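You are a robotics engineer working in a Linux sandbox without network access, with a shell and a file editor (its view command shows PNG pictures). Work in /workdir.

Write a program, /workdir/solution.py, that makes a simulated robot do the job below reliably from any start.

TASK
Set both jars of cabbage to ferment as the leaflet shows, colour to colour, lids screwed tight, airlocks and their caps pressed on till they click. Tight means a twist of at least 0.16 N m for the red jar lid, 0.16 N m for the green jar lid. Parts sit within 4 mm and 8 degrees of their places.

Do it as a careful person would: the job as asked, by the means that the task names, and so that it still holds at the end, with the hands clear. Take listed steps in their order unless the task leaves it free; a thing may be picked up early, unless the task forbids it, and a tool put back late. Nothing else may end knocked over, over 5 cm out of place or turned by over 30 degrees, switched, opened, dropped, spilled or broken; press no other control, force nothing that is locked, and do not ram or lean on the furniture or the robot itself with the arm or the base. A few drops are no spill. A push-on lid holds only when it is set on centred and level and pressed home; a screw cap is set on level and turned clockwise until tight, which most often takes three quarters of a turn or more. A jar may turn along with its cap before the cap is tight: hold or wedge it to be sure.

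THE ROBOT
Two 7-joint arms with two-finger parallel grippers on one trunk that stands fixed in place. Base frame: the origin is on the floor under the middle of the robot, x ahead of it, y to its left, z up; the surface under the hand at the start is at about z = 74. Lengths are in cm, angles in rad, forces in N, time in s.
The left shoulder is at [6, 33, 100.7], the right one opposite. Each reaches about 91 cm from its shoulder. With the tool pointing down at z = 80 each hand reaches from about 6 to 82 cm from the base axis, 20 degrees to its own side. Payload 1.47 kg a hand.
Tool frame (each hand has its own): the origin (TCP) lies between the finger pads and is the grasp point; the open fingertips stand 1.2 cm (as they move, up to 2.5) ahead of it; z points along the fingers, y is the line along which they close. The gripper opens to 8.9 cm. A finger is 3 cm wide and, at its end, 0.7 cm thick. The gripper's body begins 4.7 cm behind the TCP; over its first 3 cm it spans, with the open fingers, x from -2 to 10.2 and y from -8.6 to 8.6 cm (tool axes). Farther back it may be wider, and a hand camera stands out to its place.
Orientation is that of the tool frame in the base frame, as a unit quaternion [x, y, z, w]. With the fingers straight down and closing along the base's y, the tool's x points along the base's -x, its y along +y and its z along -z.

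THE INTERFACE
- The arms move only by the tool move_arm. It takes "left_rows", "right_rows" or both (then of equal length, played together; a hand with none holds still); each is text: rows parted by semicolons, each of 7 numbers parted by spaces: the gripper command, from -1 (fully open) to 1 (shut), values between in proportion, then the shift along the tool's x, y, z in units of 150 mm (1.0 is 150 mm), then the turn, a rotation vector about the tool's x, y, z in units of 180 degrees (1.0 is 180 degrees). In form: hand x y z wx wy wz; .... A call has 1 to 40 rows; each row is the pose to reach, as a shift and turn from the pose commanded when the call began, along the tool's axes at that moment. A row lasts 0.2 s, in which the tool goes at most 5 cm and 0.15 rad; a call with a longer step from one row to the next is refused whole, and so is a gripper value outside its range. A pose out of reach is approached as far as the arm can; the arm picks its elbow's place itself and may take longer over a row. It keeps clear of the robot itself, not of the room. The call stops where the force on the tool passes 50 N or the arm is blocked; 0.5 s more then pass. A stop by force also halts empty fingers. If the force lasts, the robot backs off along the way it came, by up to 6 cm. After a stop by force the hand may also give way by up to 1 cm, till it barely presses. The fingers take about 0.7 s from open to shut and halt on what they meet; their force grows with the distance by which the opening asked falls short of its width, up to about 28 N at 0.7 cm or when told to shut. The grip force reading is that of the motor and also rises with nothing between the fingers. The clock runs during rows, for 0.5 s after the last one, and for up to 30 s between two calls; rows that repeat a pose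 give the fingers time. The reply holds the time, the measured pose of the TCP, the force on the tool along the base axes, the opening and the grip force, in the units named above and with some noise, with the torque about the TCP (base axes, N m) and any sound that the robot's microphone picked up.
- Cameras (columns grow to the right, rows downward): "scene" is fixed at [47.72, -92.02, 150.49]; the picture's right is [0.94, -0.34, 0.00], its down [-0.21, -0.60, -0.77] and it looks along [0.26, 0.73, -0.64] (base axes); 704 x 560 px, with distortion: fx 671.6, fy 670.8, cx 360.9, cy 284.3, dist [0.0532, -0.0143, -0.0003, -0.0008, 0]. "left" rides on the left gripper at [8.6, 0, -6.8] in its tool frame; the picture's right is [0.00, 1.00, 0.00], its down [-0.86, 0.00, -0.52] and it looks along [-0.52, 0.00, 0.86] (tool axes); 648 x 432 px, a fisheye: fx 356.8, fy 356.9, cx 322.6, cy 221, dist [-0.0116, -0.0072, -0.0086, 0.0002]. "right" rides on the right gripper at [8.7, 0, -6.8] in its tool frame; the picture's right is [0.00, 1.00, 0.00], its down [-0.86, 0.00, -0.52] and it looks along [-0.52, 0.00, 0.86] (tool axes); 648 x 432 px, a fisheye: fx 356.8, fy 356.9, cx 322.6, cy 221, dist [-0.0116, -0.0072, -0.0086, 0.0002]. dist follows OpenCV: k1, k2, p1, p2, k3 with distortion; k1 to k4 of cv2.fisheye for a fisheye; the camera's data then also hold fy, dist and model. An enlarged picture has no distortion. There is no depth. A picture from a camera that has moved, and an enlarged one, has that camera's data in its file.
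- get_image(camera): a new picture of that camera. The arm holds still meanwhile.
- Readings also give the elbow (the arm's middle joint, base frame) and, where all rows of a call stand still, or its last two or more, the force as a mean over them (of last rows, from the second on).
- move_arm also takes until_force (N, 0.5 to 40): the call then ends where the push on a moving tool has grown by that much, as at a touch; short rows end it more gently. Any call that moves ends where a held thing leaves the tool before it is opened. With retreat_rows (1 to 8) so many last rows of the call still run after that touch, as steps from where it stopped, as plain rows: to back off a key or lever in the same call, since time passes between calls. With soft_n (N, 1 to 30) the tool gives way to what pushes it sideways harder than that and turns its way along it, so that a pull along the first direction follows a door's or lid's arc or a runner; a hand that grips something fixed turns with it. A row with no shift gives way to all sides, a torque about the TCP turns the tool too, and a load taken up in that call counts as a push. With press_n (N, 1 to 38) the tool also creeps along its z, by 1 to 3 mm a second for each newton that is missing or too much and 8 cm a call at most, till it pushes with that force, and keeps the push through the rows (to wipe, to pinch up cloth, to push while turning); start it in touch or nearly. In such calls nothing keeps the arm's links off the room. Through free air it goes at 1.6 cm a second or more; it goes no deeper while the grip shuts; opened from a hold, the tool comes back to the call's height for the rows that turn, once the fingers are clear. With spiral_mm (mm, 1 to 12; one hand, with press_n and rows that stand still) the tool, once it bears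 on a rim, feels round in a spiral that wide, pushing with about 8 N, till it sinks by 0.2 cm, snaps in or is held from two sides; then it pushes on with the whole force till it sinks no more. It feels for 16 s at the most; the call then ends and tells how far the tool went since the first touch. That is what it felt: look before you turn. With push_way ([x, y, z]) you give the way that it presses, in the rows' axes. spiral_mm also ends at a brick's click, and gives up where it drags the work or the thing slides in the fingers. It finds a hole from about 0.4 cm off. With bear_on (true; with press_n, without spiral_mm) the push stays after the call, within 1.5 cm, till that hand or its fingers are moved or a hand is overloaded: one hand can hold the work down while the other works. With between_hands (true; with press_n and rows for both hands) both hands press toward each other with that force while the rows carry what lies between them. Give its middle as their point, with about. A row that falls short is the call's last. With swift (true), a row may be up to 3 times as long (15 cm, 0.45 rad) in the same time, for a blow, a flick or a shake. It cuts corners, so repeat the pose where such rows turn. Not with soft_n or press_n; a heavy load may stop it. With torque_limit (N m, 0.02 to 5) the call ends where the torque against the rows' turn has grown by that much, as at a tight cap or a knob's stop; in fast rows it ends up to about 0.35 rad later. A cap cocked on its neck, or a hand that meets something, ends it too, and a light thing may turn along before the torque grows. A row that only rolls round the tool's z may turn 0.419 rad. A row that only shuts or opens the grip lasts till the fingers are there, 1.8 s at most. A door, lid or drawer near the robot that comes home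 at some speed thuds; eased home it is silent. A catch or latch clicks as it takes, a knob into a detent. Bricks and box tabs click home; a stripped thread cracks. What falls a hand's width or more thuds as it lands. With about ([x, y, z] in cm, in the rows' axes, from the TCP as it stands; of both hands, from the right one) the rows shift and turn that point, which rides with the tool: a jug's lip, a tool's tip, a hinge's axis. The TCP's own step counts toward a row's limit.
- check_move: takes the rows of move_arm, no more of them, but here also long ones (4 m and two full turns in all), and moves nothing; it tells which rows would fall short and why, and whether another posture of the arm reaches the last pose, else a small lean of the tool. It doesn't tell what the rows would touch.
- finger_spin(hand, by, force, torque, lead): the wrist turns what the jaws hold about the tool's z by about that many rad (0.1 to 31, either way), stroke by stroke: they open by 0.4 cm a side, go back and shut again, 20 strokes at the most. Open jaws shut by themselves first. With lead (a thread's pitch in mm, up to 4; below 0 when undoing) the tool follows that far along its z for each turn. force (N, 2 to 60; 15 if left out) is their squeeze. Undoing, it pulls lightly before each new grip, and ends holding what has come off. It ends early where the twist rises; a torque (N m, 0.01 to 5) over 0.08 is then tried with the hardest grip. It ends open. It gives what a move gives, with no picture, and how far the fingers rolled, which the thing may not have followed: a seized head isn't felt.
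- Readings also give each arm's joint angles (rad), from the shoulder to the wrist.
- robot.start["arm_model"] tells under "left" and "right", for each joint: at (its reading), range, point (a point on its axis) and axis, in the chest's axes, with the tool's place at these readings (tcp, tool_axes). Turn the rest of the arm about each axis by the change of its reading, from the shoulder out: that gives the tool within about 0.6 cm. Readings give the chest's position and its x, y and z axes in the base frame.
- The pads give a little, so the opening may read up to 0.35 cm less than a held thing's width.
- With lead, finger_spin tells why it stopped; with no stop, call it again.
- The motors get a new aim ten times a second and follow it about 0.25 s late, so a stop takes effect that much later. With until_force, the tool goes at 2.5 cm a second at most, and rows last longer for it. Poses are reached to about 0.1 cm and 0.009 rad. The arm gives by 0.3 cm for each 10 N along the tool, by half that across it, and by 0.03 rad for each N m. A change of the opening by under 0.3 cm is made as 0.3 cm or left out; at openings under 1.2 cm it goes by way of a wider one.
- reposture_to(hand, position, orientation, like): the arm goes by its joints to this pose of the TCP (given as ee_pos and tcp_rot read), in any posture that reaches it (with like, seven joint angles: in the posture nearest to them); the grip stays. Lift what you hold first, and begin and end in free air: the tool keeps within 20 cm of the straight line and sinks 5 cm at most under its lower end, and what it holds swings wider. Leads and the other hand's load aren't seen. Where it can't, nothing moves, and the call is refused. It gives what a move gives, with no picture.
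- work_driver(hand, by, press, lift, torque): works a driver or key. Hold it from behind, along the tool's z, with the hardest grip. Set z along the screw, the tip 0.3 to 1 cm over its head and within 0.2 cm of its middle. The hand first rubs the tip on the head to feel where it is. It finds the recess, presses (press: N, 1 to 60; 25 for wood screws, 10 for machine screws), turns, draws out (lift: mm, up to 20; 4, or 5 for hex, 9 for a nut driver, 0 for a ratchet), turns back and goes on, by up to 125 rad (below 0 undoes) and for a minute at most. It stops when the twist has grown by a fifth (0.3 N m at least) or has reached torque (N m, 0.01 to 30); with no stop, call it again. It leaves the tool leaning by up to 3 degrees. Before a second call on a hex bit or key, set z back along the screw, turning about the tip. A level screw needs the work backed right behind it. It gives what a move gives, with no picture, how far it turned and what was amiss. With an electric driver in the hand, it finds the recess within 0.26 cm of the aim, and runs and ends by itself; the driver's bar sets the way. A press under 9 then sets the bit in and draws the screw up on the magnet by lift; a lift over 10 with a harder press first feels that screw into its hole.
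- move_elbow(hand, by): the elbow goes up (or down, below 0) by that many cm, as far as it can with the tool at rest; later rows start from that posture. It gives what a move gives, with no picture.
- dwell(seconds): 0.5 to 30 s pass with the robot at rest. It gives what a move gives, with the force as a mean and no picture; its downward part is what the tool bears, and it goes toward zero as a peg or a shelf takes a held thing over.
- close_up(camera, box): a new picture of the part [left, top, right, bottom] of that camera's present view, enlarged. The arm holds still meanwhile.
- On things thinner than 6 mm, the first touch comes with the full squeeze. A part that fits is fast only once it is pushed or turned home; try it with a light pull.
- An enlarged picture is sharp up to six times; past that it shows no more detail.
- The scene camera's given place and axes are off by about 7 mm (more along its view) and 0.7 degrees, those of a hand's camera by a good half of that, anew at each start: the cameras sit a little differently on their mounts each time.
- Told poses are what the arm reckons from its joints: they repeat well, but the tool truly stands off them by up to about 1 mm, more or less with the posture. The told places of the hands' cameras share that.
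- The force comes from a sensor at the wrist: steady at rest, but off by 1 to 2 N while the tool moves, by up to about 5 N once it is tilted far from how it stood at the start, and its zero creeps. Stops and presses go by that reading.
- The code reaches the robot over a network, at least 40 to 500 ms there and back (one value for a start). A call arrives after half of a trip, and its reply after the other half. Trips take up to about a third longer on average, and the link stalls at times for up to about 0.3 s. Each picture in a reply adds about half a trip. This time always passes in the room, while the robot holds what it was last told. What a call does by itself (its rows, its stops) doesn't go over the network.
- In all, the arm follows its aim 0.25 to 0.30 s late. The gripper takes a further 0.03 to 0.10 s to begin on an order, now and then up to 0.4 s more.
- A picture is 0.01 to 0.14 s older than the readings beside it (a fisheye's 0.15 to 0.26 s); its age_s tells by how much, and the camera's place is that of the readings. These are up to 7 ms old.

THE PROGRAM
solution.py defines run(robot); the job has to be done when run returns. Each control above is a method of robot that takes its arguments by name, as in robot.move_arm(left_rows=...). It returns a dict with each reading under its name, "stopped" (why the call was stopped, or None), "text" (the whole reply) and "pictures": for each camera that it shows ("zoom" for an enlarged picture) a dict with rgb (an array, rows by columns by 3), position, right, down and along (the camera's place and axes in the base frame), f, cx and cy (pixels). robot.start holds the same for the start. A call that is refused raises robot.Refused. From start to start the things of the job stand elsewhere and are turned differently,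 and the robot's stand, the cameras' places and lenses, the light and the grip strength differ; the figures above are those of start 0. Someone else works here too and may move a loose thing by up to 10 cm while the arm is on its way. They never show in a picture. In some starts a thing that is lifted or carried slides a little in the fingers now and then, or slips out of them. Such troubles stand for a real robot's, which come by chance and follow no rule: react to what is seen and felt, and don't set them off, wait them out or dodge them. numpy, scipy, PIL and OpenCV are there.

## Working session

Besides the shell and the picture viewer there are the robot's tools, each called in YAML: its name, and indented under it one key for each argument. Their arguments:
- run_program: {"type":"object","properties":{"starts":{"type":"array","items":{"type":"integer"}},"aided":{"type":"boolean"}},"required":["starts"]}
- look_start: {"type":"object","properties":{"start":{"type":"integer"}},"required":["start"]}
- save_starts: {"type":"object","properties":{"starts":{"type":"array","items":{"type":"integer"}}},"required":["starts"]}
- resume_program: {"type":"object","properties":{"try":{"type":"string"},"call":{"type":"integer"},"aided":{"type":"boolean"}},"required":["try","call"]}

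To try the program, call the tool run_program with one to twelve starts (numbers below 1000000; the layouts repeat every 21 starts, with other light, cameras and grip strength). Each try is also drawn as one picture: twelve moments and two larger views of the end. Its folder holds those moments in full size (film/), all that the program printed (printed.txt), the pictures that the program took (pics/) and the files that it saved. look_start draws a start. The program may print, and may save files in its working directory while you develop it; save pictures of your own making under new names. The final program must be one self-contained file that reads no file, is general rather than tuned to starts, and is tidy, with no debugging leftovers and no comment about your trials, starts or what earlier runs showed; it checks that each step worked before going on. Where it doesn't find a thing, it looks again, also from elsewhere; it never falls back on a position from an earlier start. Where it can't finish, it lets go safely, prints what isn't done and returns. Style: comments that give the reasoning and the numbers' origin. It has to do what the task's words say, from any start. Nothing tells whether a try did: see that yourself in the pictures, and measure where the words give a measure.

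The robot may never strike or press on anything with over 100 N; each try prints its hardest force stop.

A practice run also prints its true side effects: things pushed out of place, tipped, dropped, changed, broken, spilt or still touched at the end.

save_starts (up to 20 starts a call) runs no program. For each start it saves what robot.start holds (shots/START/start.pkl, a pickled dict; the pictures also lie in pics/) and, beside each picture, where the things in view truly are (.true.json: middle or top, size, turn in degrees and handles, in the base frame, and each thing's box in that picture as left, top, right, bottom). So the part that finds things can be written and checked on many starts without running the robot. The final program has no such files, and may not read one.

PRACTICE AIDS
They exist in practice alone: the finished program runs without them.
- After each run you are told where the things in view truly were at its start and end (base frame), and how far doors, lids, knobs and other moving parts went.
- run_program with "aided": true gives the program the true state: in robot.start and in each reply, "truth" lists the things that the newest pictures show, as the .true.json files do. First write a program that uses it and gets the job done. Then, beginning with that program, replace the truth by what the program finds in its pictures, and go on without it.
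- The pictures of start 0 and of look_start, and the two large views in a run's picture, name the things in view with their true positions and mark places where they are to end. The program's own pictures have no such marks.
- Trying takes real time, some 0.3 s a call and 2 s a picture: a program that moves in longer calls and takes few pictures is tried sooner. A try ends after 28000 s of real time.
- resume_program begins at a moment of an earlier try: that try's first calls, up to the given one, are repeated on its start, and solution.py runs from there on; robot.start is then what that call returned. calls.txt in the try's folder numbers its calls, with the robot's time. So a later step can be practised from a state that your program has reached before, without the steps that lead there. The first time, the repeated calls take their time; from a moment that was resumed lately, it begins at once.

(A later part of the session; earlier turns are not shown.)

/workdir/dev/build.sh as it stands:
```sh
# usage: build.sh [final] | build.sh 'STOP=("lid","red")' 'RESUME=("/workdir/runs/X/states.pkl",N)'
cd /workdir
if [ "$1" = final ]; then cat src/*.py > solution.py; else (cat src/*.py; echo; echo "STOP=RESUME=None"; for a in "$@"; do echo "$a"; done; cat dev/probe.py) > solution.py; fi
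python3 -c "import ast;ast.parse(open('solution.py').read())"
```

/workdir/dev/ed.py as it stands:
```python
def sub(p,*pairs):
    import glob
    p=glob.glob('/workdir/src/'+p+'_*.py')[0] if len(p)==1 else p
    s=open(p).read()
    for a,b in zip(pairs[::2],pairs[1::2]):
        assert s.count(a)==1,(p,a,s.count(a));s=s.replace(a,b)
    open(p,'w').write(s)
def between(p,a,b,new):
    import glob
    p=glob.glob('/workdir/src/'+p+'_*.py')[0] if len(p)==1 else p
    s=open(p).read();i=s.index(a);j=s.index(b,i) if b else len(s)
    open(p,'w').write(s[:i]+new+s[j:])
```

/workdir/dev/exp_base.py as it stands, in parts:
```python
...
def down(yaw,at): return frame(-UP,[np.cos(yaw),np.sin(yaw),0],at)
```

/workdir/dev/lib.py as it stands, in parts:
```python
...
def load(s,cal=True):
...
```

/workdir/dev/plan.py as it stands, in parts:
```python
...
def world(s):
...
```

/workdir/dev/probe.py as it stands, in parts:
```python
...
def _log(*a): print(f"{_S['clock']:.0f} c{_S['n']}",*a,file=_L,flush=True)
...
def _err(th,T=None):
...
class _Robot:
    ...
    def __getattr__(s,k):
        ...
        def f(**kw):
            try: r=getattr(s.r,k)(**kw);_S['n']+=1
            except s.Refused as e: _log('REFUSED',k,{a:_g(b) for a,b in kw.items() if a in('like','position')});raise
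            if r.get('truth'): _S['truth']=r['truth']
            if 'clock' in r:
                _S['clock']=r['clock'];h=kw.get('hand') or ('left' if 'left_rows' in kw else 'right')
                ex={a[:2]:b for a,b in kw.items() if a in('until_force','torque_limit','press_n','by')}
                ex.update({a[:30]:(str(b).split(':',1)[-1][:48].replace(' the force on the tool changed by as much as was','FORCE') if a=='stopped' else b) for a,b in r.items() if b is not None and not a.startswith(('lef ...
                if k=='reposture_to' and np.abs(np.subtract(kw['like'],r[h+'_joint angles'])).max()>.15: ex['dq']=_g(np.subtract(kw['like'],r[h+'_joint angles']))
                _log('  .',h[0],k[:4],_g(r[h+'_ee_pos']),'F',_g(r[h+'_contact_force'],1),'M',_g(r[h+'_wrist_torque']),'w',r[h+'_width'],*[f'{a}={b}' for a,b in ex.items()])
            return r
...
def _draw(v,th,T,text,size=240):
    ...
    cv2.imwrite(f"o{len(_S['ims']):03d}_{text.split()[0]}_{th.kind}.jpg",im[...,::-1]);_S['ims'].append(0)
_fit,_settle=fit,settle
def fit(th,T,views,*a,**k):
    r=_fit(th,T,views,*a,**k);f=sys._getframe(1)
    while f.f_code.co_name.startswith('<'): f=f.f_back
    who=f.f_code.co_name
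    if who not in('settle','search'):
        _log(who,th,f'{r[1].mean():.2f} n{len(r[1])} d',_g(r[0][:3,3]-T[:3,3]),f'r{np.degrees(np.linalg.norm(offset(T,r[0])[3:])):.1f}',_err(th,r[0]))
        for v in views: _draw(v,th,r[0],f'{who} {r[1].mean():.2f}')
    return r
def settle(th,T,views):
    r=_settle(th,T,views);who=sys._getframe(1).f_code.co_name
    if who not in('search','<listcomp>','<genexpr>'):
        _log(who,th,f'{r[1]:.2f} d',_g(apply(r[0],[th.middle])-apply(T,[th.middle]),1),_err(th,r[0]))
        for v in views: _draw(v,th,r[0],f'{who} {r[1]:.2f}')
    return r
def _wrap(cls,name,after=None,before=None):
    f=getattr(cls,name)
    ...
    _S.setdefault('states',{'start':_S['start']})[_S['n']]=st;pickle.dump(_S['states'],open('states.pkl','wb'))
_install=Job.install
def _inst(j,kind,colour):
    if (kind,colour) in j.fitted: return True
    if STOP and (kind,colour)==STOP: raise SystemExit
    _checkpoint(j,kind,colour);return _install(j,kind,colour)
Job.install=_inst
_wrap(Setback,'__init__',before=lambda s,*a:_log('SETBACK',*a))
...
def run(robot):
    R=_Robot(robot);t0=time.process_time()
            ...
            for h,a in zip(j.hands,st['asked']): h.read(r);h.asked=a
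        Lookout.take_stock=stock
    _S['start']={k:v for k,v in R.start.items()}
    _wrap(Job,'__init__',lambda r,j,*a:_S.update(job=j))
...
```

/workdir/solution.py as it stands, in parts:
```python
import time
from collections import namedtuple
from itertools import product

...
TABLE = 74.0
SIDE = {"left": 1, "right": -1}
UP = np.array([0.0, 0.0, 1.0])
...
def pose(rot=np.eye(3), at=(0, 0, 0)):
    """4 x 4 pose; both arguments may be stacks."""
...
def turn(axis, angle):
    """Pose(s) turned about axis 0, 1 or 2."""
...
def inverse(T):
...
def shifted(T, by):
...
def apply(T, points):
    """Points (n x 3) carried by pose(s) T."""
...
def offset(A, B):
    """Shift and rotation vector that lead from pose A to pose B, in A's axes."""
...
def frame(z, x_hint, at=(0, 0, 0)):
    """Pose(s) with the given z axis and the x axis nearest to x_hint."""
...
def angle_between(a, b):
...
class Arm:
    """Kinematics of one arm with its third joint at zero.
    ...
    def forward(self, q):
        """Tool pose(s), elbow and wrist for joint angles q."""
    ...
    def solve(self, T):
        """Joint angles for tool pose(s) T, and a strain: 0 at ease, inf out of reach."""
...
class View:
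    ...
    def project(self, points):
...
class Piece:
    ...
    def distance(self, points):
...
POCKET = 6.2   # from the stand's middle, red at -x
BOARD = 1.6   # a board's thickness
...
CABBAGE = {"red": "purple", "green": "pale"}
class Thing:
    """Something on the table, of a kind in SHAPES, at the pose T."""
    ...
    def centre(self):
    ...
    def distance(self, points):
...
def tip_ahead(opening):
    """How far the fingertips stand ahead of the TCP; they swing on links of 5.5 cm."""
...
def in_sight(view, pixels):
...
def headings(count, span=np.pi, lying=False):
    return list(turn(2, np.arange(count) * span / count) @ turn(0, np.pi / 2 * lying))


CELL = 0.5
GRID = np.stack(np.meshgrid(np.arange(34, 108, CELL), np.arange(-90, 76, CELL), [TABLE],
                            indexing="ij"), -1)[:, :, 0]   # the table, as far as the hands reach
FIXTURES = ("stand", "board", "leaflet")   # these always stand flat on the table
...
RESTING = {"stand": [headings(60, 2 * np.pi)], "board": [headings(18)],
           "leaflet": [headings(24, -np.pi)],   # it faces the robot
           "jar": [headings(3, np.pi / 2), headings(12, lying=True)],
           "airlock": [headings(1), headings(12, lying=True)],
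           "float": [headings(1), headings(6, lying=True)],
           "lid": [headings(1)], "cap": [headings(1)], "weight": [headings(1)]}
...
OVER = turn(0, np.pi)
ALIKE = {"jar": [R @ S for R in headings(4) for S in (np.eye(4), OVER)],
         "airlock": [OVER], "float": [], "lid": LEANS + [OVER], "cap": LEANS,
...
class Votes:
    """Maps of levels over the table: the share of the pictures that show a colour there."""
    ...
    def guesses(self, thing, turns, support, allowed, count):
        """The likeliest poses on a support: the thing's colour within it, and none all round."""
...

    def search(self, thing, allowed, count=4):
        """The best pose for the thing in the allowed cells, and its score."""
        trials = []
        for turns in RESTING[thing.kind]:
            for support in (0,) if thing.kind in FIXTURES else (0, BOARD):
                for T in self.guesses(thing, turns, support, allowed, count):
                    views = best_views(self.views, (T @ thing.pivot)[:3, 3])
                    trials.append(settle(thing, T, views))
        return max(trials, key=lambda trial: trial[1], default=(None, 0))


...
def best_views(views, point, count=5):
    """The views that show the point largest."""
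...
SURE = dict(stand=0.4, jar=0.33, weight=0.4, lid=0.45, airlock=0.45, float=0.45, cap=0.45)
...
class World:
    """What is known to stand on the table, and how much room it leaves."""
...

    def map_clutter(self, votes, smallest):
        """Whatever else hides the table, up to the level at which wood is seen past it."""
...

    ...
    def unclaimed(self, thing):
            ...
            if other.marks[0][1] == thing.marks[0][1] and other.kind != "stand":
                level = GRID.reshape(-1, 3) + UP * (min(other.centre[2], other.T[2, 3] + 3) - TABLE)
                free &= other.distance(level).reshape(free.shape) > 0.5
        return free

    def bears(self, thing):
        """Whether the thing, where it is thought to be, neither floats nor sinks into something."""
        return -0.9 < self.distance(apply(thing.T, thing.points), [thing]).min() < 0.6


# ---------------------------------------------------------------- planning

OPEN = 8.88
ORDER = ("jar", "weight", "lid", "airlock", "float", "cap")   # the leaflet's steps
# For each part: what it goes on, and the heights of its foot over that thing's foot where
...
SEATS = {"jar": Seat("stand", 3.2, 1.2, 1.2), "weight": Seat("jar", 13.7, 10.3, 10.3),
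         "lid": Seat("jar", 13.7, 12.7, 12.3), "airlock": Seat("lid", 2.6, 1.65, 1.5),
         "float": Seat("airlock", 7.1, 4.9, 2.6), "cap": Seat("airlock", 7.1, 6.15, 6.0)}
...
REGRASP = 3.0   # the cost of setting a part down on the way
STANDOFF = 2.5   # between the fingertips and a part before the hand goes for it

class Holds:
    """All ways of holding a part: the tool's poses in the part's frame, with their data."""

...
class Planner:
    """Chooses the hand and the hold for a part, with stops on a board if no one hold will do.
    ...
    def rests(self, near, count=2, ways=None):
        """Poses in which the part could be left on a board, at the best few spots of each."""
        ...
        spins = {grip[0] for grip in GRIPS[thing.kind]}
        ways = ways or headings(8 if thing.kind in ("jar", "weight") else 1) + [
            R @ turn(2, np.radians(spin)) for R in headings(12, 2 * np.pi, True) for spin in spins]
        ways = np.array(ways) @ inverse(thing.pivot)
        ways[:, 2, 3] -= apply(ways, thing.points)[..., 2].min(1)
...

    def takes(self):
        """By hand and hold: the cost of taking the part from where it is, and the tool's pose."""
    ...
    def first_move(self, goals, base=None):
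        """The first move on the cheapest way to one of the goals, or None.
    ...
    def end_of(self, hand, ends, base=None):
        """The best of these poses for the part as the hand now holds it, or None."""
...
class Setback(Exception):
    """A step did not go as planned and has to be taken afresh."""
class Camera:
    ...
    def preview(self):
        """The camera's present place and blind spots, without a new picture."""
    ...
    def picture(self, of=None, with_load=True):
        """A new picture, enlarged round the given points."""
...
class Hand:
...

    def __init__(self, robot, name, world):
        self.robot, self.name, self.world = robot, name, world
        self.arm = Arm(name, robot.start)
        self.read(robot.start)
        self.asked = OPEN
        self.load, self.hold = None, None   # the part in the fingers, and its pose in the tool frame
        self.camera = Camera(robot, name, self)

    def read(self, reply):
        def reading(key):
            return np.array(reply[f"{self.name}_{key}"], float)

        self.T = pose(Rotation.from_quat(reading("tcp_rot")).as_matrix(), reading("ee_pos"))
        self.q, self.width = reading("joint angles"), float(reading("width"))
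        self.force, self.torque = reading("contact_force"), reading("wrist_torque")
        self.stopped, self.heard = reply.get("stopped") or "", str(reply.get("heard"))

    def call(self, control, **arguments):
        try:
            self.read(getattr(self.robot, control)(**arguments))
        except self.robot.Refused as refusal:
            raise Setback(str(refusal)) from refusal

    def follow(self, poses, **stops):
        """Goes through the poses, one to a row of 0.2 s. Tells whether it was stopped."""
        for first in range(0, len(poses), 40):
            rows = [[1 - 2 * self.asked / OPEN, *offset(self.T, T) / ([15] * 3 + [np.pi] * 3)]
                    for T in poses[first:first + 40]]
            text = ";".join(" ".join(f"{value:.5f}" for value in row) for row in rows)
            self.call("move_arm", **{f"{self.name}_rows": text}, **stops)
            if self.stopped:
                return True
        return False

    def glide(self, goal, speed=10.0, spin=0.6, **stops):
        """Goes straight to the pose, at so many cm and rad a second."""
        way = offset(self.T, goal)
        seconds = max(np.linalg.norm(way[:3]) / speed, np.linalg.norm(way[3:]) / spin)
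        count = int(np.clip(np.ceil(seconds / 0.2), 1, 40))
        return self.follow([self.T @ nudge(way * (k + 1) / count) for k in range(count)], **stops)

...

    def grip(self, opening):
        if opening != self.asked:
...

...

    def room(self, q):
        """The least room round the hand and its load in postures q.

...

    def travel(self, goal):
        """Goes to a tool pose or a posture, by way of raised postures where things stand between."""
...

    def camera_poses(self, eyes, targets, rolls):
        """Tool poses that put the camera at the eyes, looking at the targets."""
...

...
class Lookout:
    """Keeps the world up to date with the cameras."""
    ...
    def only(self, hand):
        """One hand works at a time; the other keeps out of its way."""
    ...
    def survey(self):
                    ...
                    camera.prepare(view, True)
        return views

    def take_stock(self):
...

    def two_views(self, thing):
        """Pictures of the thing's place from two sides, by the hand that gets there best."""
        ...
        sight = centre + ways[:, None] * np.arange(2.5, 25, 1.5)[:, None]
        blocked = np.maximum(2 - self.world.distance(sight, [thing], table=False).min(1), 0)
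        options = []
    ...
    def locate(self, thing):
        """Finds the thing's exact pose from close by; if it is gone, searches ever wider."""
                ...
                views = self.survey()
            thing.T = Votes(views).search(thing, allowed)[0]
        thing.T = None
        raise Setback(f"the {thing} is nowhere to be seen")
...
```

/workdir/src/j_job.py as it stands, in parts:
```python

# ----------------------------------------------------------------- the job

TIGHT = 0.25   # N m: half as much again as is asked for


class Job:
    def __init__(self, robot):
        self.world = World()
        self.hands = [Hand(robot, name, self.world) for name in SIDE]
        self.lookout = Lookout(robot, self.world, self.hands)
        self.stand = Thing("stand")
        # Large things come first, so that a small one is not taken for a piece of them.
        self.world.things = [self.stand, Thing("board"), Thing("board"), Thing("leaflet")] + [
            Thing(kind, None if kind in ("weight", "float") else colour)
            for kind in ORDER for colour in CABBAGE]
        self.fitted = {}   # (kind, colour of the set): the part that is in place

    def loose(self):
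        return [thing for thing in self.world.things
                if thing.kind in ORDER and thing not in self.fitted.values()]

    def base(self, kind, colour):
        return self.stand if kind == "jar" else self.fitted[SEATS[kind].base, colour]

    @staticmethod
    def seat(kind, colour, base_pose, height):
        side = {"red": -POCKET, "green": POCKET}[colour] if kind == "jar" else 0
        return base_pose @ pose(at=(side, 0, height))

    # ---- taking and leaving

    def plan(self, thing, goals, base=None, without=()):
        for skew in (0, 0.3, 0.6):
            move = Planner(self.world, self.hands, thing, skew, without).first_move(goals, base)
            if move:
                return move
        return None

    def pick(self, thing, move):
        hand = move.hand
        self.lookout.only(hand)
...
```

```bash
cd /workdir && awk '$2=="c234"{f=1} f' runs/014_start7/log.txt | grep "^[0-9]" | cut -c1-170 | head -34
```

```text
508 c234 measure_hold red airlock 0.64 n19 d 0.01 -0.06 -0.04 r0.0 at 61.6 6.3 94.4 t0 err -0.15 -0.10 0.04 t0
508 c234 measure_hold red airlock 0.63 n19 d 0.02 -0.06 -0.04 r0.1 at 61.6 6.3 94.4 t0 err -0.15 -0.10 0.04 t0
511 c235   . l move 65.36 12.24 96.17 F 0.1 -0.2 0.0 M 0.03 -0.01 0.01 w 3.12
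512 c236   . l move 65.39 12.26 95.71 F 0.2 -0.5 0.0 M 0.07 0.02 0.03 w 3.12
516 c237   . l move 65.38 12.26 94.40 F -0.1 0.3 0.8 M 0.00 0.01 0.02 w 3.12 un=3 stopped=FORCE
519 c238   . l move 65.40 12.25 94.39 F -0.9 0.1 1.1 M 0.08 0.03 0.00 w 3.12 un=15 stopped=FORCE
520 c239   . l move 65.40 12.24 94.37 F 0.2 -0.2 0.2 M 0.02 0.02 0.01 w 4.83
522 c240   . l move 65.37 12.20 100.19 F 0.2 -0.5 -0.4 M 0.08 0.02 0.00 w 4.83
523 c241   . l move 65.37 12.19 100.21 F 0.1 -0.2 -0.1 M 0.03 0.01 0.00 w 2.36
524 c242   . l move 65.38 12.19 99.46 F 0.4 -0.3 0.3 M 0.04 0.05 0.01 w 2.36
530 c243   . l move 65.48 12.10 98.76 F -2.5 -0.1 20.3 M 0.14 0.13 0.01 w 1.98 un=36
531 c244   . l move 65.40 12.16 98.78 F 1.3 -1.4 7.9 M -0.02 -0.07 0.01 w 1.94
531 c244 SETBACK the red airlock did not click
532 c245   . l repo 64.80 10.91 99.29 F -1.6 -5.1 0.4 M 0.51 -0.12 -0.01 w 2.28 stopped= the held thing left the tool; the commanded pos heard=snap stopped (left hand)=th
532 c245 SETBACK stopped (left hand): the held thing left the tool; the commanded pose is now the measured one
536 c246   . l move 64.55 9.46 104.70 F -0.1 -0.8 -0.2 M 0.12 -0.02 0.03 w 2.28
538 c248   . l repo 63.87 16.43 104.66 F 0.4 0.7 0.1 M -0.09 0.06 -0.04 w 2.28
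538 c249 locate red airlock 0.58 d -0.0 -0.0 -0.2 at 65.4 12.2 92.5 t1 err -0.12 -0.14 -0.06 t0
538 c249 PLAN red airlock left tilt 1 hold 0 w3.2 open 4.8 final True cost 0.0
539 c250   . l move 63.80 16.44 104.68 F 0.2 0.6 0.3 M -0.06 0.04 -0.02 w 4.79
542 c251   . l repo 65.48 12.17 101.13 F 0.5 -0.5 -0.1 M 0.07 0.08 0.01 w 4.79
542 c252 pick red airlock 0.64 n36 d -0.00 0.02 0.03 r0.1 at 65.4 12.2 92.6 t1 err -0.12 -0.12 -0.03 t0
546 c253   . l move 65.37 12.11 94.08 F 0.3 -0.3 -0.2 M 0.05 0.03 0.01 w 4.79 un=6
548 c254   . l move 65.39 12.08 94.07 F -0.5 0.7 0.3 M 0.08 0.05 -0.01 w 3.12
549 c255   . l move 65.38 12.01 97.00 F 0.2 -0.2 -5.4 M 0.01 0.01 -0.01 w 3.12
552 c256   . l move 63.40 14.24 96.11 F 0.1 -0.1 -5.4 M 0.00 0.03 0.01 w 3.12
555 c258   . l move 61.36 6.06 96.14 F 0.3 -0.2 -5.6 M 0.04 0.06 0.01 w 3.12
555 c259 sight_base red lid 0.05 n140 d -0.43 0.10 0.01 r0.4 at 65.0 12.3 88.9 t0 err 3.36 6.07 -2.01 t1
555 c259 SETBACK the red lid is not where it was
557 c260   . l repo 59.37 28.55 108.77 F 0.2 -0.2 -5.7 M 0.04 0.05 0.00 w 3.12
558 c261   . l repo 62.26 28.47 93.10 F 0.1 -0.5 -5.6 M 0.07 0.06 0.01 w 3.12 stopped= the force on the tool passed its limit at 72 N  stops so far=1, the hardest at 72 N
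558 c261 SETBACK stopped (left hand): the force on the tool passed its limit at 72 N (the readings are from after the stop); the commanded pose is now the measured one
558 c261 Traceback (most recent call last):
558 c261 END cpu 43
```

```bash
cd /workdir
python3 - <<'E'
exec(open('dev/ed.py').read())
sub('a','from collections import namedtuple','from collections import Counter, namedtuple')
sub('e','''ALIKE = {"jar": [R @ S for R in headings(4) for S in (np.eye(4), OVER)],''',
'''OVER_STRIPE = pose(at=(0, 0, 3.8)) @ OVER   # end for end about the stripe on a jar's label
ALIKE = {"jar": [R @ S for R in headings(4) for S in (np.eye(4), OVER, OVER_STRIPE)],''',
'''    def search(self, thing, allowed, count=4):
        """The best pose for the thing in the allowed cells, and its score."""
        trials = []
        for turns in RESTING[thing.kind]:
            for support in (0,) if thing.kind in FIXTURES else (0, BOARD):
                for T in self.guesses(thing, turns, support, allowed, count):
                    views = best_views(self.views, (T @ thing.pivot)[:3, 3])
                    trials.append(settle(thing, T, views))
''','''    def search(self, thing, allowed, supports=(0, BOARD)):
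        """The best pose for the thing in the allowed cells, and its score."""
        trials = []
        for turns, support in product(RESTING[thing.kind], (0,) if thing.kind in FIXTURES else supports):
            for T in self.guesses(thing, turns, support, allowed, 4):
                T, score = settle(thing, T, best_views(self.views, (T @ thing.pivot)[:3, 3]))
                cell = np.round(((T @ thing.pivot)[:2, 3] - GRID[0, 0, :2]) / CELL).astype(int)
                if allowed[tuple(np.clip(cell, 0, np.subtract(allowed.shape, 1)))]:
                    trials.append((T, score))
''')
sub('f','''                level = GRID.reshape(-1, 3) + UP * (min(other.centre[2], other.T[2, 3] + 3) - TABLE)
''','''                level = GRID.reshape(-1, 3) + UP * ((other.T @ other.pivot)[2, 3] - TABLE)
''','''        return -0.9 < self.distance(apply(thing.T, thing.points), [thing]).min() < 0.6
''','''        return -0.9 < self.distance(apply(thing.T, thing.points), [thing]).min() < 0.6

    def drop(self, thing):
        """Lets the thing fall straight down, as a first guess of where to look for it."""
        poses = shifted(thing.T, np.outer(np.arange(0, 60, 0.4), -UP))
        thing.T = poses[np.argmax(self.distance(apply(poses, thing.points[::5]), [thing]).min(1) < 0.2)]
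''')
sub('g','''        ways = ways or headings(8 if thing.kind in ("jar", "weight") else 1) + [
            R @ turn(2, np.radians(spin)) for R in headings(12, 2 * np.pi, True) for spin in spins]
''','''        ways = ways or headings({"jar": 8, "weight": 8, "airlock": 0}.get(thing.kind, 1)) + [
            R @ turn(2, np.radians(spin)) for R in headings(12, 2 * np.pi, True) for spin in spins]
''')
sub('e','''    return list(turn(2, np.arange(count) * span / count) @ turn(0, np.pi / 2 * lying))''',
'''    return list(turn(2, np.linspace(0, span, count, endpoint=False)) @ turn(0, np.pi / 2 * lying))''')
between('h','''    def __init__(self, robot, name, world):''','''    def glide(''','''    def __init__(self, robot, name, world):
        self.robot, self.name, self.world = robot, name, world
        self.arm = Arm(name, robot.start)
        self.asked, self.clicked = OPEN, False
        self.move, self.gripped = None, 0.0   # the grasp last made, and the width that it found
        self.load, self.hold = None, None   # the part being carried, and its pose in the tool frame
        self.read(robot.start)
        self.camera = Camera(robot, name, self)

    def read(self, reply):
        def reading(key):
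            return np.array(reply[f"{self.name}_{key}"], float)

        self.T = pose(Rotation.from_quat(reading("tcp_rot")).as_matrix(), reading("ee_pos"))
        self.q, self.width = reading("joint angles"), float(reading("width"))
        self.stopped = reply.get("stopped") or ""
        self.clicked |= any(sound in str(reply.get("heard")) for sound in ("snap", "click"))

    def call(self, control, **arguments):
        """Works one of the robot's controls. Tells whether the robot took the order."""
        try:
            self.read(getattr(self.robot, control)(**arguments))
        except self.robot.Refused:
            return False
        if self.load:
            self.watch_load()
        return True

    def watch_load(self):
        """The fingers are told to shut, so they close further if the part turns or goes."""
        thing = self.load
        thing.T = self.T @ self.hold
        if self.width < self.gripped - 0.3 or "left the tool" in self.stopped:
            self.read(self.robot.dwell(seconds=1.5))   # for the fingers to come to rest
            self.gripped = self.width
            if self.width > 0.35:
                raise Setback(f"the {thing} has turned in the fingers")
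            self.load = None
            self.world.drop(thing)
            raise Setback(f"the {thing} slipped out of the fingers")

    def follow(self, poses, **stops):
        """Goes through the poses, one to a row of 0.2 s. Tells whether it was stopped."""
        for first in range(0, len(poses), 40):
            rows = [[1 - 2 * self.asked / OPEN, *offset(self.T, T) / ([15] * 3 + [np.pi] * 3)]
                    for T in poses[first:first + 40]]
            text = ";".join(" ".join(f"{value:.5f}" for value in row) for row in rows)
            if not self.call("move_arm", **{f"{self.name}_rows": text}, **stops):
                raise Setback("the arm refused a move")
            if self.stopped:
                return True
        return False

''')
between('h','''    def grip(self, opening):''','''    def room(''','''    def push(self, force):
        """Presses straight down. The joints give up to 0.11 cm a newton, so it aims that deep."""
        aim = shifted(self.T, -UP * (1.2 + 0.11 * force))
        if not self.glide(aim, 1.0, until_force=force):   # a stop takes the aim back by itself
            self.glide(shifted(self.T, UP * (self.T[2, 3] - aim[2, 3])), 4)

    def grip(self, opening):
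        if opening != self.asked:
            self.asked = opening
            self.glide(self.T)

    def swing(self, q):
        """Goes by the joints, which is quick and sets the elbow upright again, if the arm will."""
        T = self.arm.forward(q)[0]
        return self.call("reposture_to", hand=self.name, position=T[:3, 3].tolist(), like=q.tolist(),
                         orientation=Rotation.from_matrix(T[:3, :3]).as_quat().tolist())

''')
sub('h','''    def camera_poses(self''','''    def grasp(self, thing, move):
        """Closes on the part, unless a last look on the way shows that it has been moved."""
        self.move = move
        self.grip(move.opening)
        self.travel(move.grasp @ pose(at=(0, 0, -move.back - STANDOFF)))
        T, agreed = fit(thing, thing.T, [self.camera.picture()], (0.5, 0.3, 0.2), [0.1] * 3 + [0.01] * 3)
        if len(agreed) > 1 and (agreed.mean() < 0.6 * SURE[thing.kind]
                                or np.linalg.norm((T - thing.T)[:3, 3]) > 0.6):
            raise Setback(f"the {thing} has moved")
        self.glide(move.grasp, until_force=6)
        if np.linalg.norm(offset(self.T, move.grasp)[:3]) < 0.5:
            self.grip(0)
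        if abs(self.width - move.width) > 0.5:
            self.let_go()
            raise Setback(f"the fingers did not get hold of the {thing}")
        self.load, self.hold, self.gripped = thing, inverse(move.hold), min(self.width, move.width)

    def let_go(self):
        """Opens, and draws back till the fingers are clear or the arm is at its limit."""
        self.load = None
        self.grip(self.move.opening)
        ways = self.T @ pose(at=np.outer(self.move.back + np.array([1.5, 0.2, -1]), -UP))
        self.glide(ways[np.argmax(np.isfinite(self.arm.solve(ways)[1]))], 8)

    def measure_hold(self):
        """Sees how the part sits in the fingers. Tells whether that is much as it was thought."""
        thing, T, before = self.load, self.T @ self.hold, self.hold
        view = self.camera.picture(apply(T, thing.points), with_load=False)
        # Between the pads a part can slide, and swing about the line along which they close.
        trials = [fit(thing, T, [view], (1.2, 0.8, 0.5, 0.3, 0.2, 0.12),
                      (0.5, 0.2, 0.5, 1e-3, swing, 1e-3), self.T[:3, :3]) for swing in (1e-3, 0.3)]
        T, agreed = trials[int(trials[1][1].mean() > 1.1 * trials[0][1].mean())]
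        if agreed.mean() < 0.25:
            return len(agreed) < 15   # the fingers hide it, so there is no telling
        thing.T, self.hold = T, inverse(self.T) @ T
        change = offset(before, self.hold)
        return np.linalg.norm(change[:3]) < 0.7 and np.linalg.norm(change[3:]) < 0.1

    def camera_poses(self''')
sub('i','''            thing.T = Votes(views).search(thing, allowed)[0]
''','''            thing.T = Votes(views).search(thing, allowed, (0, BOARD, 2 * BOARD))[0]   # or on the stand
''','''                    return views
''','''                    return
''')
open('src/j_job.py','w').write('''

# ----------------------------------------------------------------- the job

TIGHT = 0.25   # N m: the 0.16 asked for, and twice the noise of the wrist's sensor on top
IN_GRIP = {"airlock": 22, "cap": 14}   # N with which these can be pressed before the pads slide
STEPS = list(product(ORDER, CABBAGE))


class Job:
    def __init__(self, robot):
        self.world = World()
        self.hands = [Hand(robot, name, self.world) for name in SIDE]
        self.lookout = Lookout(robot, self.world, self.hands)
        self.stand = Thing("stand")
        # Large things come first, so that a small one is not taken for a piece of them.
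        self.world.things = [self.stand, Thing("board"), Thing("board"), Thing("leaflet")] + [
            Thing(kind, None if kind in ("weight", "float") else colour) for kind, colour in STEPS]
        self.fitted = {}   # for each step that is done, its part
        self.doubted = set()   # the colours of the jars that have to be looked over

    def loose(self):
        return [thing for thing in self.world.things
                if thing.kind in ORDER and thing not in self.fitted.values()]

    def base(self, kind, colour):
        return self.stand if kind == "jar" else self.fitted.get((SEATS[kind].base, colour))

    def seat(self, kind, colour, height=None):
        """The pose of a part at a height over its base, by default where it ends up."""
        base, seat = self.base(kind, colour), SEATS[kind]
        side = {"red": -POCKET, "green": POCKET}[colour] if kind == "jar" else 0
        below = base.T if base else self.seat(seat.base, colour)
        return below @ pose(at=(side, 0, seat.home if height is None else height))

    # ---- taking and leaving

    def plan(self, thing, goals, base=None, without=()):
        for skew in (0, 0.3, 0.6):
            move = Planner(self.world, self.hands, thing, skew, without).first_move(goals, base)
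            if move:
                return move
        return None

    def put_down(self, hand, ends=np.zeros((0, 4, 4))):
        """Leaves the held part at one of these poses, or failing that anywhere on a board."""
        planner = Planner(self.world, self.hands, hand.load)

        def best_end():
            as_held = list(np.array(headings(12, 2 * np.pi)) @ pose(hand.load.T[:3, :3]))
            for poses in (ends, *(planner.rests(hand.T[:3, 3], 4, ways)
                                  for ways in (steady_ways(hand.load.kind), None, as_held))):
                end = planner.end_of(hand, poses)
                if end is not None:
                    return end
            raise Setback(f"there is no place for the {hand.load}")

        for _ in range(2):
            end = best_end()
            hand.travel(shifted(end, UP * 3) @ inverse(hand.hold))
            if hand.measure_hold():
                break
        tool = end @ inverse(hand.hold)
        if not hand.glide(shifted(tool, UP * 0.6), until_force=4):
            hand.glide(shifted(tool, UP * -2.2), 0.6, until_force=3)
        hand.let_go()

    def set_aside(self, thing, away_from=()):
        """Moves a part to a free spot on a board, clear of the jars to come and of other things."""
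        self.lookout.locate(thing)
        with self.world.imagining(self.finished_jars()):
            spots = Planner(self.world, self.hands, thing).rests(thing.centre, 3, steady_ways(thing.kind))
        for other in (thing, *away_from):
            spots = spots[other.distance(spots[:, :3, 3]) > 5]
        move = self.plan(thing, spots) if len(spots) else None
        if not move:
            raise Setback(f"there is no way to move the {thing} aside")
        self.lookout.only(move.hand)
        move.hand.grasp(thing, move)
        move.hand.glide(shifted(move.hand.T, UP * 3), 6)
        self.put_down(move.hand, move.ends)

    def finished_jars(self):
        return [Thing(kind, colour, self.seat(kind, colour))
                for kind, colour in product(("jar", "lid", "airlock"), CABBAGE)]

    def hemmed_in(self):
        """The parts that will be much harder to take once the jars stand in their pockets."""
        def cost(thing):
            return Planner(self.world, self.hands, thing).takes()[0].min()

        now = {thing: cost(thing) for thing in self.loose() if thing.kind != "jar" and thing.T is not None}
        with self.world.imagining(self.finished_jars()):
            return [thing for thing in now if cost(thing) > now[thing] + REGRASP]

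    # ---- fitting

    def sight_base(self, hand, tool, base):
        """Measures the base with the tool turned as it will be for fitting.

        The held part is then seen by the same camera in the same attitude, so that what is left
        of the camera's and the arm's errors drops out of the step from one to the other.
        """
        steps = np.arange(-12, 13, 2.0)
        shifts = np.array(list(product(steps, steps, (0, 2, 5, 9))))
        q, cost = hand.arm.solve(shifted(tool, shifts))
        shifts, q, cost = (a[np.isfinite(cost)] for a in (shifts, q, cost))
        top = max(piece.high for piece, _ in base.marks)
        points = np.vstack([piece.points for piece, _ in base.marks])
        points = apply(base.T, points[points[:, 2] > top - 1.5])
        view = hand.camera.preview()
        seen = apply(hand.T @ inverse(shifted(tool, shifts)), points[::3])
        cost = (0.3 * cost + 0.06 * np.linalg.norm(shifts, axis=1)
                - 3 * in_sight(view, view.project(seen)).mean(1)
                + 9 * np.maximum(1.2 - hand.room(q), 0))
        ways = (tool @ hand.camera.mount)[:3, 3] + shifts - points.mean(0)
        views = []
        for _ in range(2):
            k = np.argmin(cost)
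            hand.travel(q[k])
            views.append(hand.camera.picture(None if base is self.stand else points))
            cost = cost + 4 * np.maximum(0.5 - angle_between(ways, ways[k]), 0)
        return fit(base, base.T, views, (0.8, 0.5, 0.3, 0.2, 0.12), (1, 1, 0.1, 1e-4, 1e-4, 0.2))

    def line_up(self, hand, colour):
        """Brings the held part over its seat, and gives the pose in which it is to be set."""
        thing, seat, base = hand.load, SEATS[hand.load.kind], self.base(hand.load.kind, colour)
        over = UP * (seat.rim - seat.set + 0.8)
        for _ in range(2):   # a part that has slid may call for another attitude of the tool
            end = Planner(self.world, self.hands, thing).end_of(hand, self.goals(thing.kind, colour), base)
            if end is None:
                break
            T, agreed = self.sight_base(hand, shifted(end, over) @ inverse(hand.hold), base)
            if agreed.mean() < 0.5 * SURE[base.kind]:
                self.doubted.add(colour)
                raise Setback(f"the {base} is not where it was")
            end, base.T = T @ inverse(base.T) @ end, T
            if hand.measure_hold():
                hand.travel(shifted(end, over) @ inverse(hand.hold))
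                return end
        raise Setback(f"the {thing} has slid too far in the fingers")

    def insert(self, hand, colour):
        """Lowers the held part onto its seat; where it meets the rim, tries a little to each side."""
        thing, seat = hand.load, SEATS[hand.load.kind]
        hand.clicked = False
        for reach in (0, 0.2, 0.4):   # the seats have about 0.2 cm of play
            end = self.line_up(hand, colour)
            clear = end[2, 3] + seat.rim - seat.set + 0.4
            around = [reach * R[:3, 0] for R in headings(int(reach * 12) + 4, 2 * np.pi)]
            for aside in [np.zeros(3)] + around * (reach > 0):
                tried = shifted(end, aside)
                hand.aim(shifted(tried, UP * (clear - end[2, 3])))
                # The fingers do not fit in the airlock, so the float is let fall from half way in.
                deep = shifted(tried, UP * (0 if thing.kind == "float" else -0.5))
                hand.glide(deep @ inverse(hand.hold), 0.5, until_force=3)
                if thing.T[2, 3] - end[2, 3] < 0.5:
                    return
                hand.glide(shifted(hand.T, UP * (clear - thing.T[2, 3])), 4)
        if thing.kind in ("float", "cap"):   # one that has fallen looks much the same upside down
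            hand.hold = hand.hold @ thing.pivot @ OVER @ inverse(thing.pivot)
        self.doubted.add(colour)
        raise Setback(f"the {thing} does not go onto its seat")

    def screw(self, hand, lid):
        """Grips the lid afresh on its axis and turns it till the twist is there."""
        hand.load = None
        hand.grip(hand.move.opening)
        hand.glide(frame(-UP, hand.T[:3, 0], lid.T[:3, 3] + UP * (0.3 + tip_ahead(hand.move.width))), 3)
        for _ in range(2):
            hand.call("finger_spin", hand=hand.name, by=10, force=30, torque=TIGHT, lead=4)
            if "torque" in hand.stopped:
                break
        tight, hand.asked = "torque" in hand.stopped, hand.width
        hand.let_go()
        if not tight:
            raise Setback(f"the {lid} does not get tight")

    def press(self, hand, thing):
        """Presses an airlock or a cap till it clicks: first in the grip, then with the fingertips."""
        hand.load = None
        if not hand.clicked:
            hand.push(IN_GRIP[thing.kind])
        hand.let_go()
        opening = 2.4   # so that the two tips bridge the airlock's mouth
        tips = apply(pose(hand.T[:3, :3]), [(x, 0, tip_ahead(opening)) for x in (-1.5, 1.5)])
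        lowest = tips[tips[:, 2] < tips[:, 2].min() + 0.1].mean(0)
        over = pose(hand.T[:3, :3], thing.T[:3, 3] + UP * (thing.points[:, 2].max() + 0.7) - lowest)
        for force in (28, 39):   # push fits take up to 35 N, and the arm stops at 50
            if not hand.clicked:
                hand.grip(opening)
                hand.travel(over)
                hand.push(force)
                if hand.glide(over, 4):   # it stops once when the part leaves the tips
                    hand.glide(over, 4)
        if not hand.clicked:
            raise Setback(f"the {thing} did not click")
        if hand.asked == opening:
            hand.let_go()

    def sits(self, thing, colour, hand=None):
        """Whether the part is seen on its seat: from where the hand is, or else from two sides."""
        home = frame(UP, thing.T[:3, 0], self.seat(thing.kind, colour)[:3, 3])
        for quick in (True, False)[hand is None:]:
            views = ([hand.camera.picture(apply(home, thing.points))] if quick
                     else self.lookout.two_views(Thing(thing.kind, thing.colour, home), thing))
            T, agreed = fit(thing, home, views, (0.6, 0.4, 0.2, 0.12), (0.3, 0.3, 0.3, 0.04, 0.04, 1))
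            if (agreed.mean() > 0.8 * SURE[thing.kind] and T[2, 2] > np.cos(0.1)
                    and np.all(np.abs(((T - home) @ thing.pivot)[:3, 3]) < (0.7, 0.7, 0.35))):
                thing.T = frame(UP, T[:3, 0], [*(T @ thing.pivot)[:2, 3], home[2, 3]])
                return True
        return False

    def goals(self, kind, colour):
        """The poses in which a part may be set; a weight's handle may point any way."""
        return self.seat(kind, colour, SEATS[kind].set) @ headings(12 if kind == "weight" else 1)

    def attempt(self, kind, colour):
        """One go at a step of the leaflet, from whatever state the last one has left."""
        if self.stand.T is None:
            self.lookout.locate(self.stand)
        base, goals = self.base(kind, colour), self.goals(kind, colour)

        def away(thing, point=goals[0, :3, 3]):
            return np.inf if thing.T is None else np.linalg.norm((thing.centre - point)[:2])

        thing = min((t for t in self.loose() if t.kind == kind and t.colour in (None, colour)), key=away)
        on_seat = away(thing) < 3 and self.sits(thing, colour)
        if not on_seat:
            self.lookout.locate(thing)
        if not on_seat or kind in ("lid", *IN_GRIP):
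            move = self.plan(thing, goals, base)
            if not move:
                for other in sorted(self.loose(), key=lambda t: away(t, thing.centre))[1:4]:
                    if away(other, thing.centre) < 16 and self.plan(thing, goals, base, [other]):
                        return self.set_aside(other, [thing])
                raise Setback(f"there is no way to take the {thing}")
            hand = move.hand
            self.lookout.only(hand)
            hand.grasp(thing, move)
            # On a jar, a pull of less than the jar's weight tells whether the part is fast.
            fast = (kind in ("lid", *IN_GRIP) and away(thing) < 1.5
                    and hand.glide(shifted(hand.T, UP * 0.8), 0.3, until_force=3))
            if not fast:
                hand.glide(shifted(hand.T, UP * 3), 6)
                if not move.final:
                    return self.put_down(hand, move.ends)
                self.insert(hand, colour)
            if kind == "lid":
                self.screw(hand, thing)
            elif kind in IN_GRIP and not fast:
                self.press(hand, thing)
            else:
                hand.let_go()
            if not self.sits(thing, colour, hand):
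                raise Setback(f"the {thing} does not sit right")
        self.fitted[kind, colour] = thing

    # ---- setbacks

    def look_over(self, colour):
        """Finds the stand again, and reopens the steps whose parts are no longer on it."""
        self.doubted.discard(colour)
        before = self.stand.T
        try:
            self.lookout.locate(self.stand)
        except Setback:
            self.stand.T = before   # its dots may just be hidden; the parts on it will tell
        for thing in self.fitted.values():
            thing.T = self.stand.T @ inverse(before) @ thing.T
        for kind in reversed(ORDER):
            if (kind, colour) in self.fitted:
                if self.sits(self.fitted[kind, colour], colour):
                    return
                del self.fitted[kind, colour]

    def free_hands(self):
        """Puts down what is carried, and opens fingers that are shut on anything else."""
        for hand in self.hands:
            for _ in range(3):
                try:
                    if hand.load:
                        hand.glide(shifted(hand.T, UP * 2), until_force=8)
                        self.put_down(hand)
                except Setback as setback:
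                    print(f"Setback: {setback}.")
            if hand.load:   # as a last resort it goes on whatever is below
                thing, hand.load = hand.load, None
                hand.glide(shifted(hand.T, UP * (TABLE - hand.T[2, 3])), until_force=4)
                thing.T = hand.T @ hand.hold
            if hand.asked == 0:
                hand.let_go()

    def carefully(self, action, *arguments):
        try:
            action(*arguments)
        except Setback as setback:
            print(f"Setback: {setback}.")
            self.free_hands()

    def run(self):
        self.lookout.take_stock()
        for thing in self.hemmed_in() if self.stand.T is not None else ():
            self.carefully(self.set_aside, thing)
        goes = Counter()
        while True:
            for colour in sorted(self.doubted):
                self.carefully(self.look_over, colour)
            # Each jar keeps to the leaflet's order; one that is stuck does not hold up the other.
            to_do = [step for step in STEPS if step not in self.fitted]
            due = [step for k, step in enumerate(to_do)
                   if goes[step] < 9 and all(colour != step[1] for _, colour in to_do[:k])]
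            if not due:
                break
            goes[due[0]] += 1
            self.carefully(self.attempt, *due[0])
        self.carefully(self.lookout.only, None)
        print("Not done: " + ", ".join(f"the {colour} {kind}" for kind, colour in to_do) + "." if to_do
              else "Both jars are set up.")


def run(robot):
    Job(robot).run()
''')
sub('a','from itertools import product','from contextlib import contextmanager\nfrom itertools import product')
sub('f','''    def map_clutter(''','''    @contextmanager
    def imagining(self, more):
        """Lets plans reckon with things that are not there yet."""
        real, self.things = self.things, self.things + more
        try:
            yield
        finally:
            self.things = real

    def map_clutter(''')
sub('g','''class Holds:''','''def steady_ways(kind):
    """The attitudes in which a part is safely left: an airlock lying, the others upright."""
    if kind == "airlock":
        return headings(12, 2 * np.pi, lying=True)
    return headings(8 if kind in ("jar", "weight") else 1)


class Holds:''','''        ways = ways or headings({"jar": 8, "weight": 8, "airlock": 0}.get(thing.kind, 1)) + [
''','''        ways = ways or steady_ways(thing.kind) * (thing.kind != "airlock") + [
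''')
sub('i','def two_views(self, thing):','def two_views(self, thing, *without):','self.world.distance(sight, [thing], table=False)','self.world.distance(sight, [thing, *without], table=False)')
# probe
sub('dev/probe.py','''_install=Job.install
def _inst(j,kind,colour):
    if (kind,colour) in j.fitted: return True
''','''_install=Job.attempt
def _inst(j,kind,colour):
''','Job.install=_inst','''Job.attempt=_inst
_wrap(Job,'set_aside',before=lambda j,th,*a:_log('==== ASIDE',th))
_wrap(Job,'look_over',before=lambda j,c:_log('==== LOOKOVER',c))
_wrap(Job,'sits',lambda r,j,th,*a:r or _log('NOT SITTING',th))
def _stock(r,lo):
    for t in lo.world.things:
        e=_err(t)
        if e=='none' or 'err' in e and (np.abs([float(x) for x in e.split('err')[1].split()[:3]]).max()>.45 or abs(float(e.split()[4][1:])-float(e.split()[-1][1:]))>12): _log('STOCK',t,e)
_wrap(Lookout,'take_stock',_stock)''',
'''_fit,_settle=fit,settle
''','''_fit,_settle=fit,settle
_D=open('fits.pkl','wb')
def _dump(who,th,T,views,args):
    if not _S['truth']: return
    vs=[dict(v.__dict__,rgb=cv2.imencode('.jpg',v.rgb,[1,96,cv2.IMWRITE_JPEG_SAMPLING_FACTOR,cv2.IMWRITE_JPEG_SAMPLING_FACTOR_444])[1],hidden=cv2.imencode('.png',v.hidden)[1]) for v in views]
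    pickle.dump(dict(who=who,kind=th.kind,colour=th.colour,T=T,views=vs,args=args,n=_S['n'],truth=[t for t in _S['truth'] if t['name'] in _NAMES]),_D);_D.flush()
''','''        for v in views: _draw(v,th,r[0],f'{who} {r[1].mean():.2f}')
''','''        if who=='measure_hold' and a[1][4]>.01: return r
        for v in views: _draw(v,th,r[0],f'{who} {r[1].mean():.2f}')
        if who!='grasp': _dump(who,th,T,views,a)
''','''        for v in views: _draw(v,th,r[0],f'{who} {r[1]:.2f}')
''','''        for v in views: _draw(v,th,r[0],f'{who} {r[1]:.2f}')
        _dump(who,th,T,views,())
''','''        Lookout.take_stock=stock
''','''        Lookout.take_stock=stock;Job.hemmed_in=lambda j:[]
''',"if b is not None and not a.startswith(('left_','right_','chest','stopped in'))","if b is not None and not a.startswith(('left_','right_','chest','stopped in','stopped ('))")
E
bash dev/build.sh && cat dev/det.py dev/all.sh && python3 -m pyflakes solution.py 2>&1 | head
```

```text
exec(open('dev/lib.py').read())
for s in map(int,sys.argv[1:]):
    V,tr=load(s);S=[v for v in V if not v.thing];t0=time.time();vo=Votes(S);row=[];W=World()
    TT=[(true_thing(t),t) for t in tr if t['name'] in NAMES]
    for kc in [('stand',None),('board',None),('board',None),('leaflet',None)]+[(k,c if k not in('weight','float') else None) for k in('jar','lid','airlock','cap','weight','float') for c in CABBAGE]:
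        th=Thing(*kc);ts=[t for x,t in TT if (x.kind,x.colour)==kc]
        if kc==('jar','red'): W.map_clutter(vo,10.5)
        th.T,sc=vo.search(th,W.unclaimed(th))
        if th.T is None: row.append(f'{th}:NONE');continue
        W.things.append(th);t=min(ts,key=lambda t:np.linalg.norm(th.centre-t['centre']))
        cu=[v for v in V if v.thing and np.linalg.norm(np.subtract(v.thing['centre'],t['centre']))<1]
        if cu and th.kind not in FIXTURES: th.T,sc=settle(th,th.T,cu)
        e=np.linalg.norm(th.centre-t['centre']);dt=np.degrees(angle_between(th.T[:3,2],UP))-t['tilt']
        if e>.3 or abs(dt)>4 or sc<.45 or not W.bears(th): row.append((kc[1] or ' ')[0].strip()+kc[0][:2].upper()+f':{sc*100:.0f}'+('X' if e>2 else (f'e{e:.1f}' if e>.3 else '')+(f't{dt:.0f}' if abs(dt)>4 else '')))
    W.map_clutter(vo,3.5)
    print(s,f'{time.time()-t0:.1f}',*row)
    pickle.dump(([(w.kind,w.colour,w.T) for w in W.things],W.clutter),open(f'data/{s}.things','wb'))
export OMP_NUM_THREADS=1 OPENBLAS_NUM_THREADS=1
(python3 $1 0 1 2 3 4 5 6 7 8 9 >/tmp/o1 2>&1 & python3 $1 10 11 12 13 14 15 16 17 18 19 > /tmp/o2 2>&1; wait); cat /tmp/o1 /tmp/o2
python3.13: No module named pyflakes
```

```bash
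cd /workdir && bash dev/build.sh 'RESUME=("/workdir/runs/014_start7/states.pkl",189)' && sed -n 187,191p runs/014_start7/calls.txt; (bash dev/all.sh dev/det.py > /tmp/det.txt 2>&1 &)
```

```text
187 424.2 s move_arm
188 425.5 s move_arm
189 425.9 s close_up
190 428.6 s reposture_to
191 430.4 s reposture_to
```

resume_program:
  try: "014_start7"
  call: 189
  aided: true

```text
start 7: the program ran to its end; ended at 2247 s after 1041 calls; force stops 0; side effects: none; picture: runs/015_start7/film.png
truly, at the start (base frame, cm): jar stand middle [65.9, 6.1, 75.6], turned -86.0 degrees; red cabbage jar middle [82.1, 41.9, 80.8], turned 124.0 degrees; glass weight middle [71.4, 44.7, 77.1], turned 69.0 degrees; airlock float middle [64.5, 35.5, 77.5], turned -90.0 degrees; white cabbage jar middle [67.8, -16.0, 82.4], turned -45.0 degrees; glass weight middle [66.1, -33.1, 77.1], turned 137.0 degrees; airlock float middle [63.1, -27.3, 77.5], turned -88.0 degrees; red jar lid middle [48.1, -15.5, 76.4], turned 169.0 degrees; red airlock middle [43.3, 28.4, 75.6], turned 143.0 degrees; red airlock cap middle [68.8, -41.3, 75.6], turned -13.0 degrees; green jar lid middle [49.6, 14.5, 75.3], turned 144.0 degrees; green airlock middle [83.7, -34.3, 75.6], turned -88.0 degrees; green airlock cap middle [64.9, 47.8, 76.3], turned 104.0 degrees; folded green t-shirt middle [59.1, -61.9, 79.2], turned -90.0 degrees; folded grey t-shirt middle [59.7, -62.5, 77.1], turned -89.0 degrees; folded red t-shirt middle [60.0, -62.0, 75.0], turned -91.0 degrees
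truly, at the end (base frame, cm): jar stand middle [65.7, 6.1, 75.6], turned -89.0 degrees; red cabbage jar middle [65.5, 12.3, 82.0], turned 91.0 degrees; glass weight middle [65.5, 12.2, 87.0], turned 16.0 degrees; airlock float middle [65.5, 12.2, 93.1], turned -110.0 degrees; white cabbage jar middle [65.8, -0.1, 82.0], turned -88.0 degrees; glass weight middle [65.9, -0.2, 87.0], turned -178.0 degrees; airlock float middle [65.8, -0.1, 93.1], turned 12.0 degrees; red jar lid middle [65.5, 12.3, 88.8], turned -164.0 degrees; red airlock middle [65.5, 12.3, 92.6], turned 159.0 degrees; red airlock cap middle [68.8, -41.3, 75.6], turned -13.0 degrees; green jar lid middle [65.8, -0.1, 88.8], turned 126.0 degrees; green airlock middle [65.8, -0.1, 92.6], turned 103.0 degrees; green airlock cap middle [64.9, 47.8, 76.3], turned 104.0 degrees
Setback: the float does not sit right.
Setback: the fingers did not get hold of the float.
Setback: the float is nowhere to be seen.
Setback: the float does not sit right.
Setback: the float does not go onto its seat.
Setback: the float does not go onto its seat.
Setback: the float slipped out of the fingers.
Setback: the float does not go onto its seat.
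Setback: the float does not sit right.
Setback: the float is nowhere to be seen.
Setback: the float is nowhere to be seen.
Setback: the float is nowhere to be seen.
Not done: the red float, the green float, the red cap, the green cap.
```

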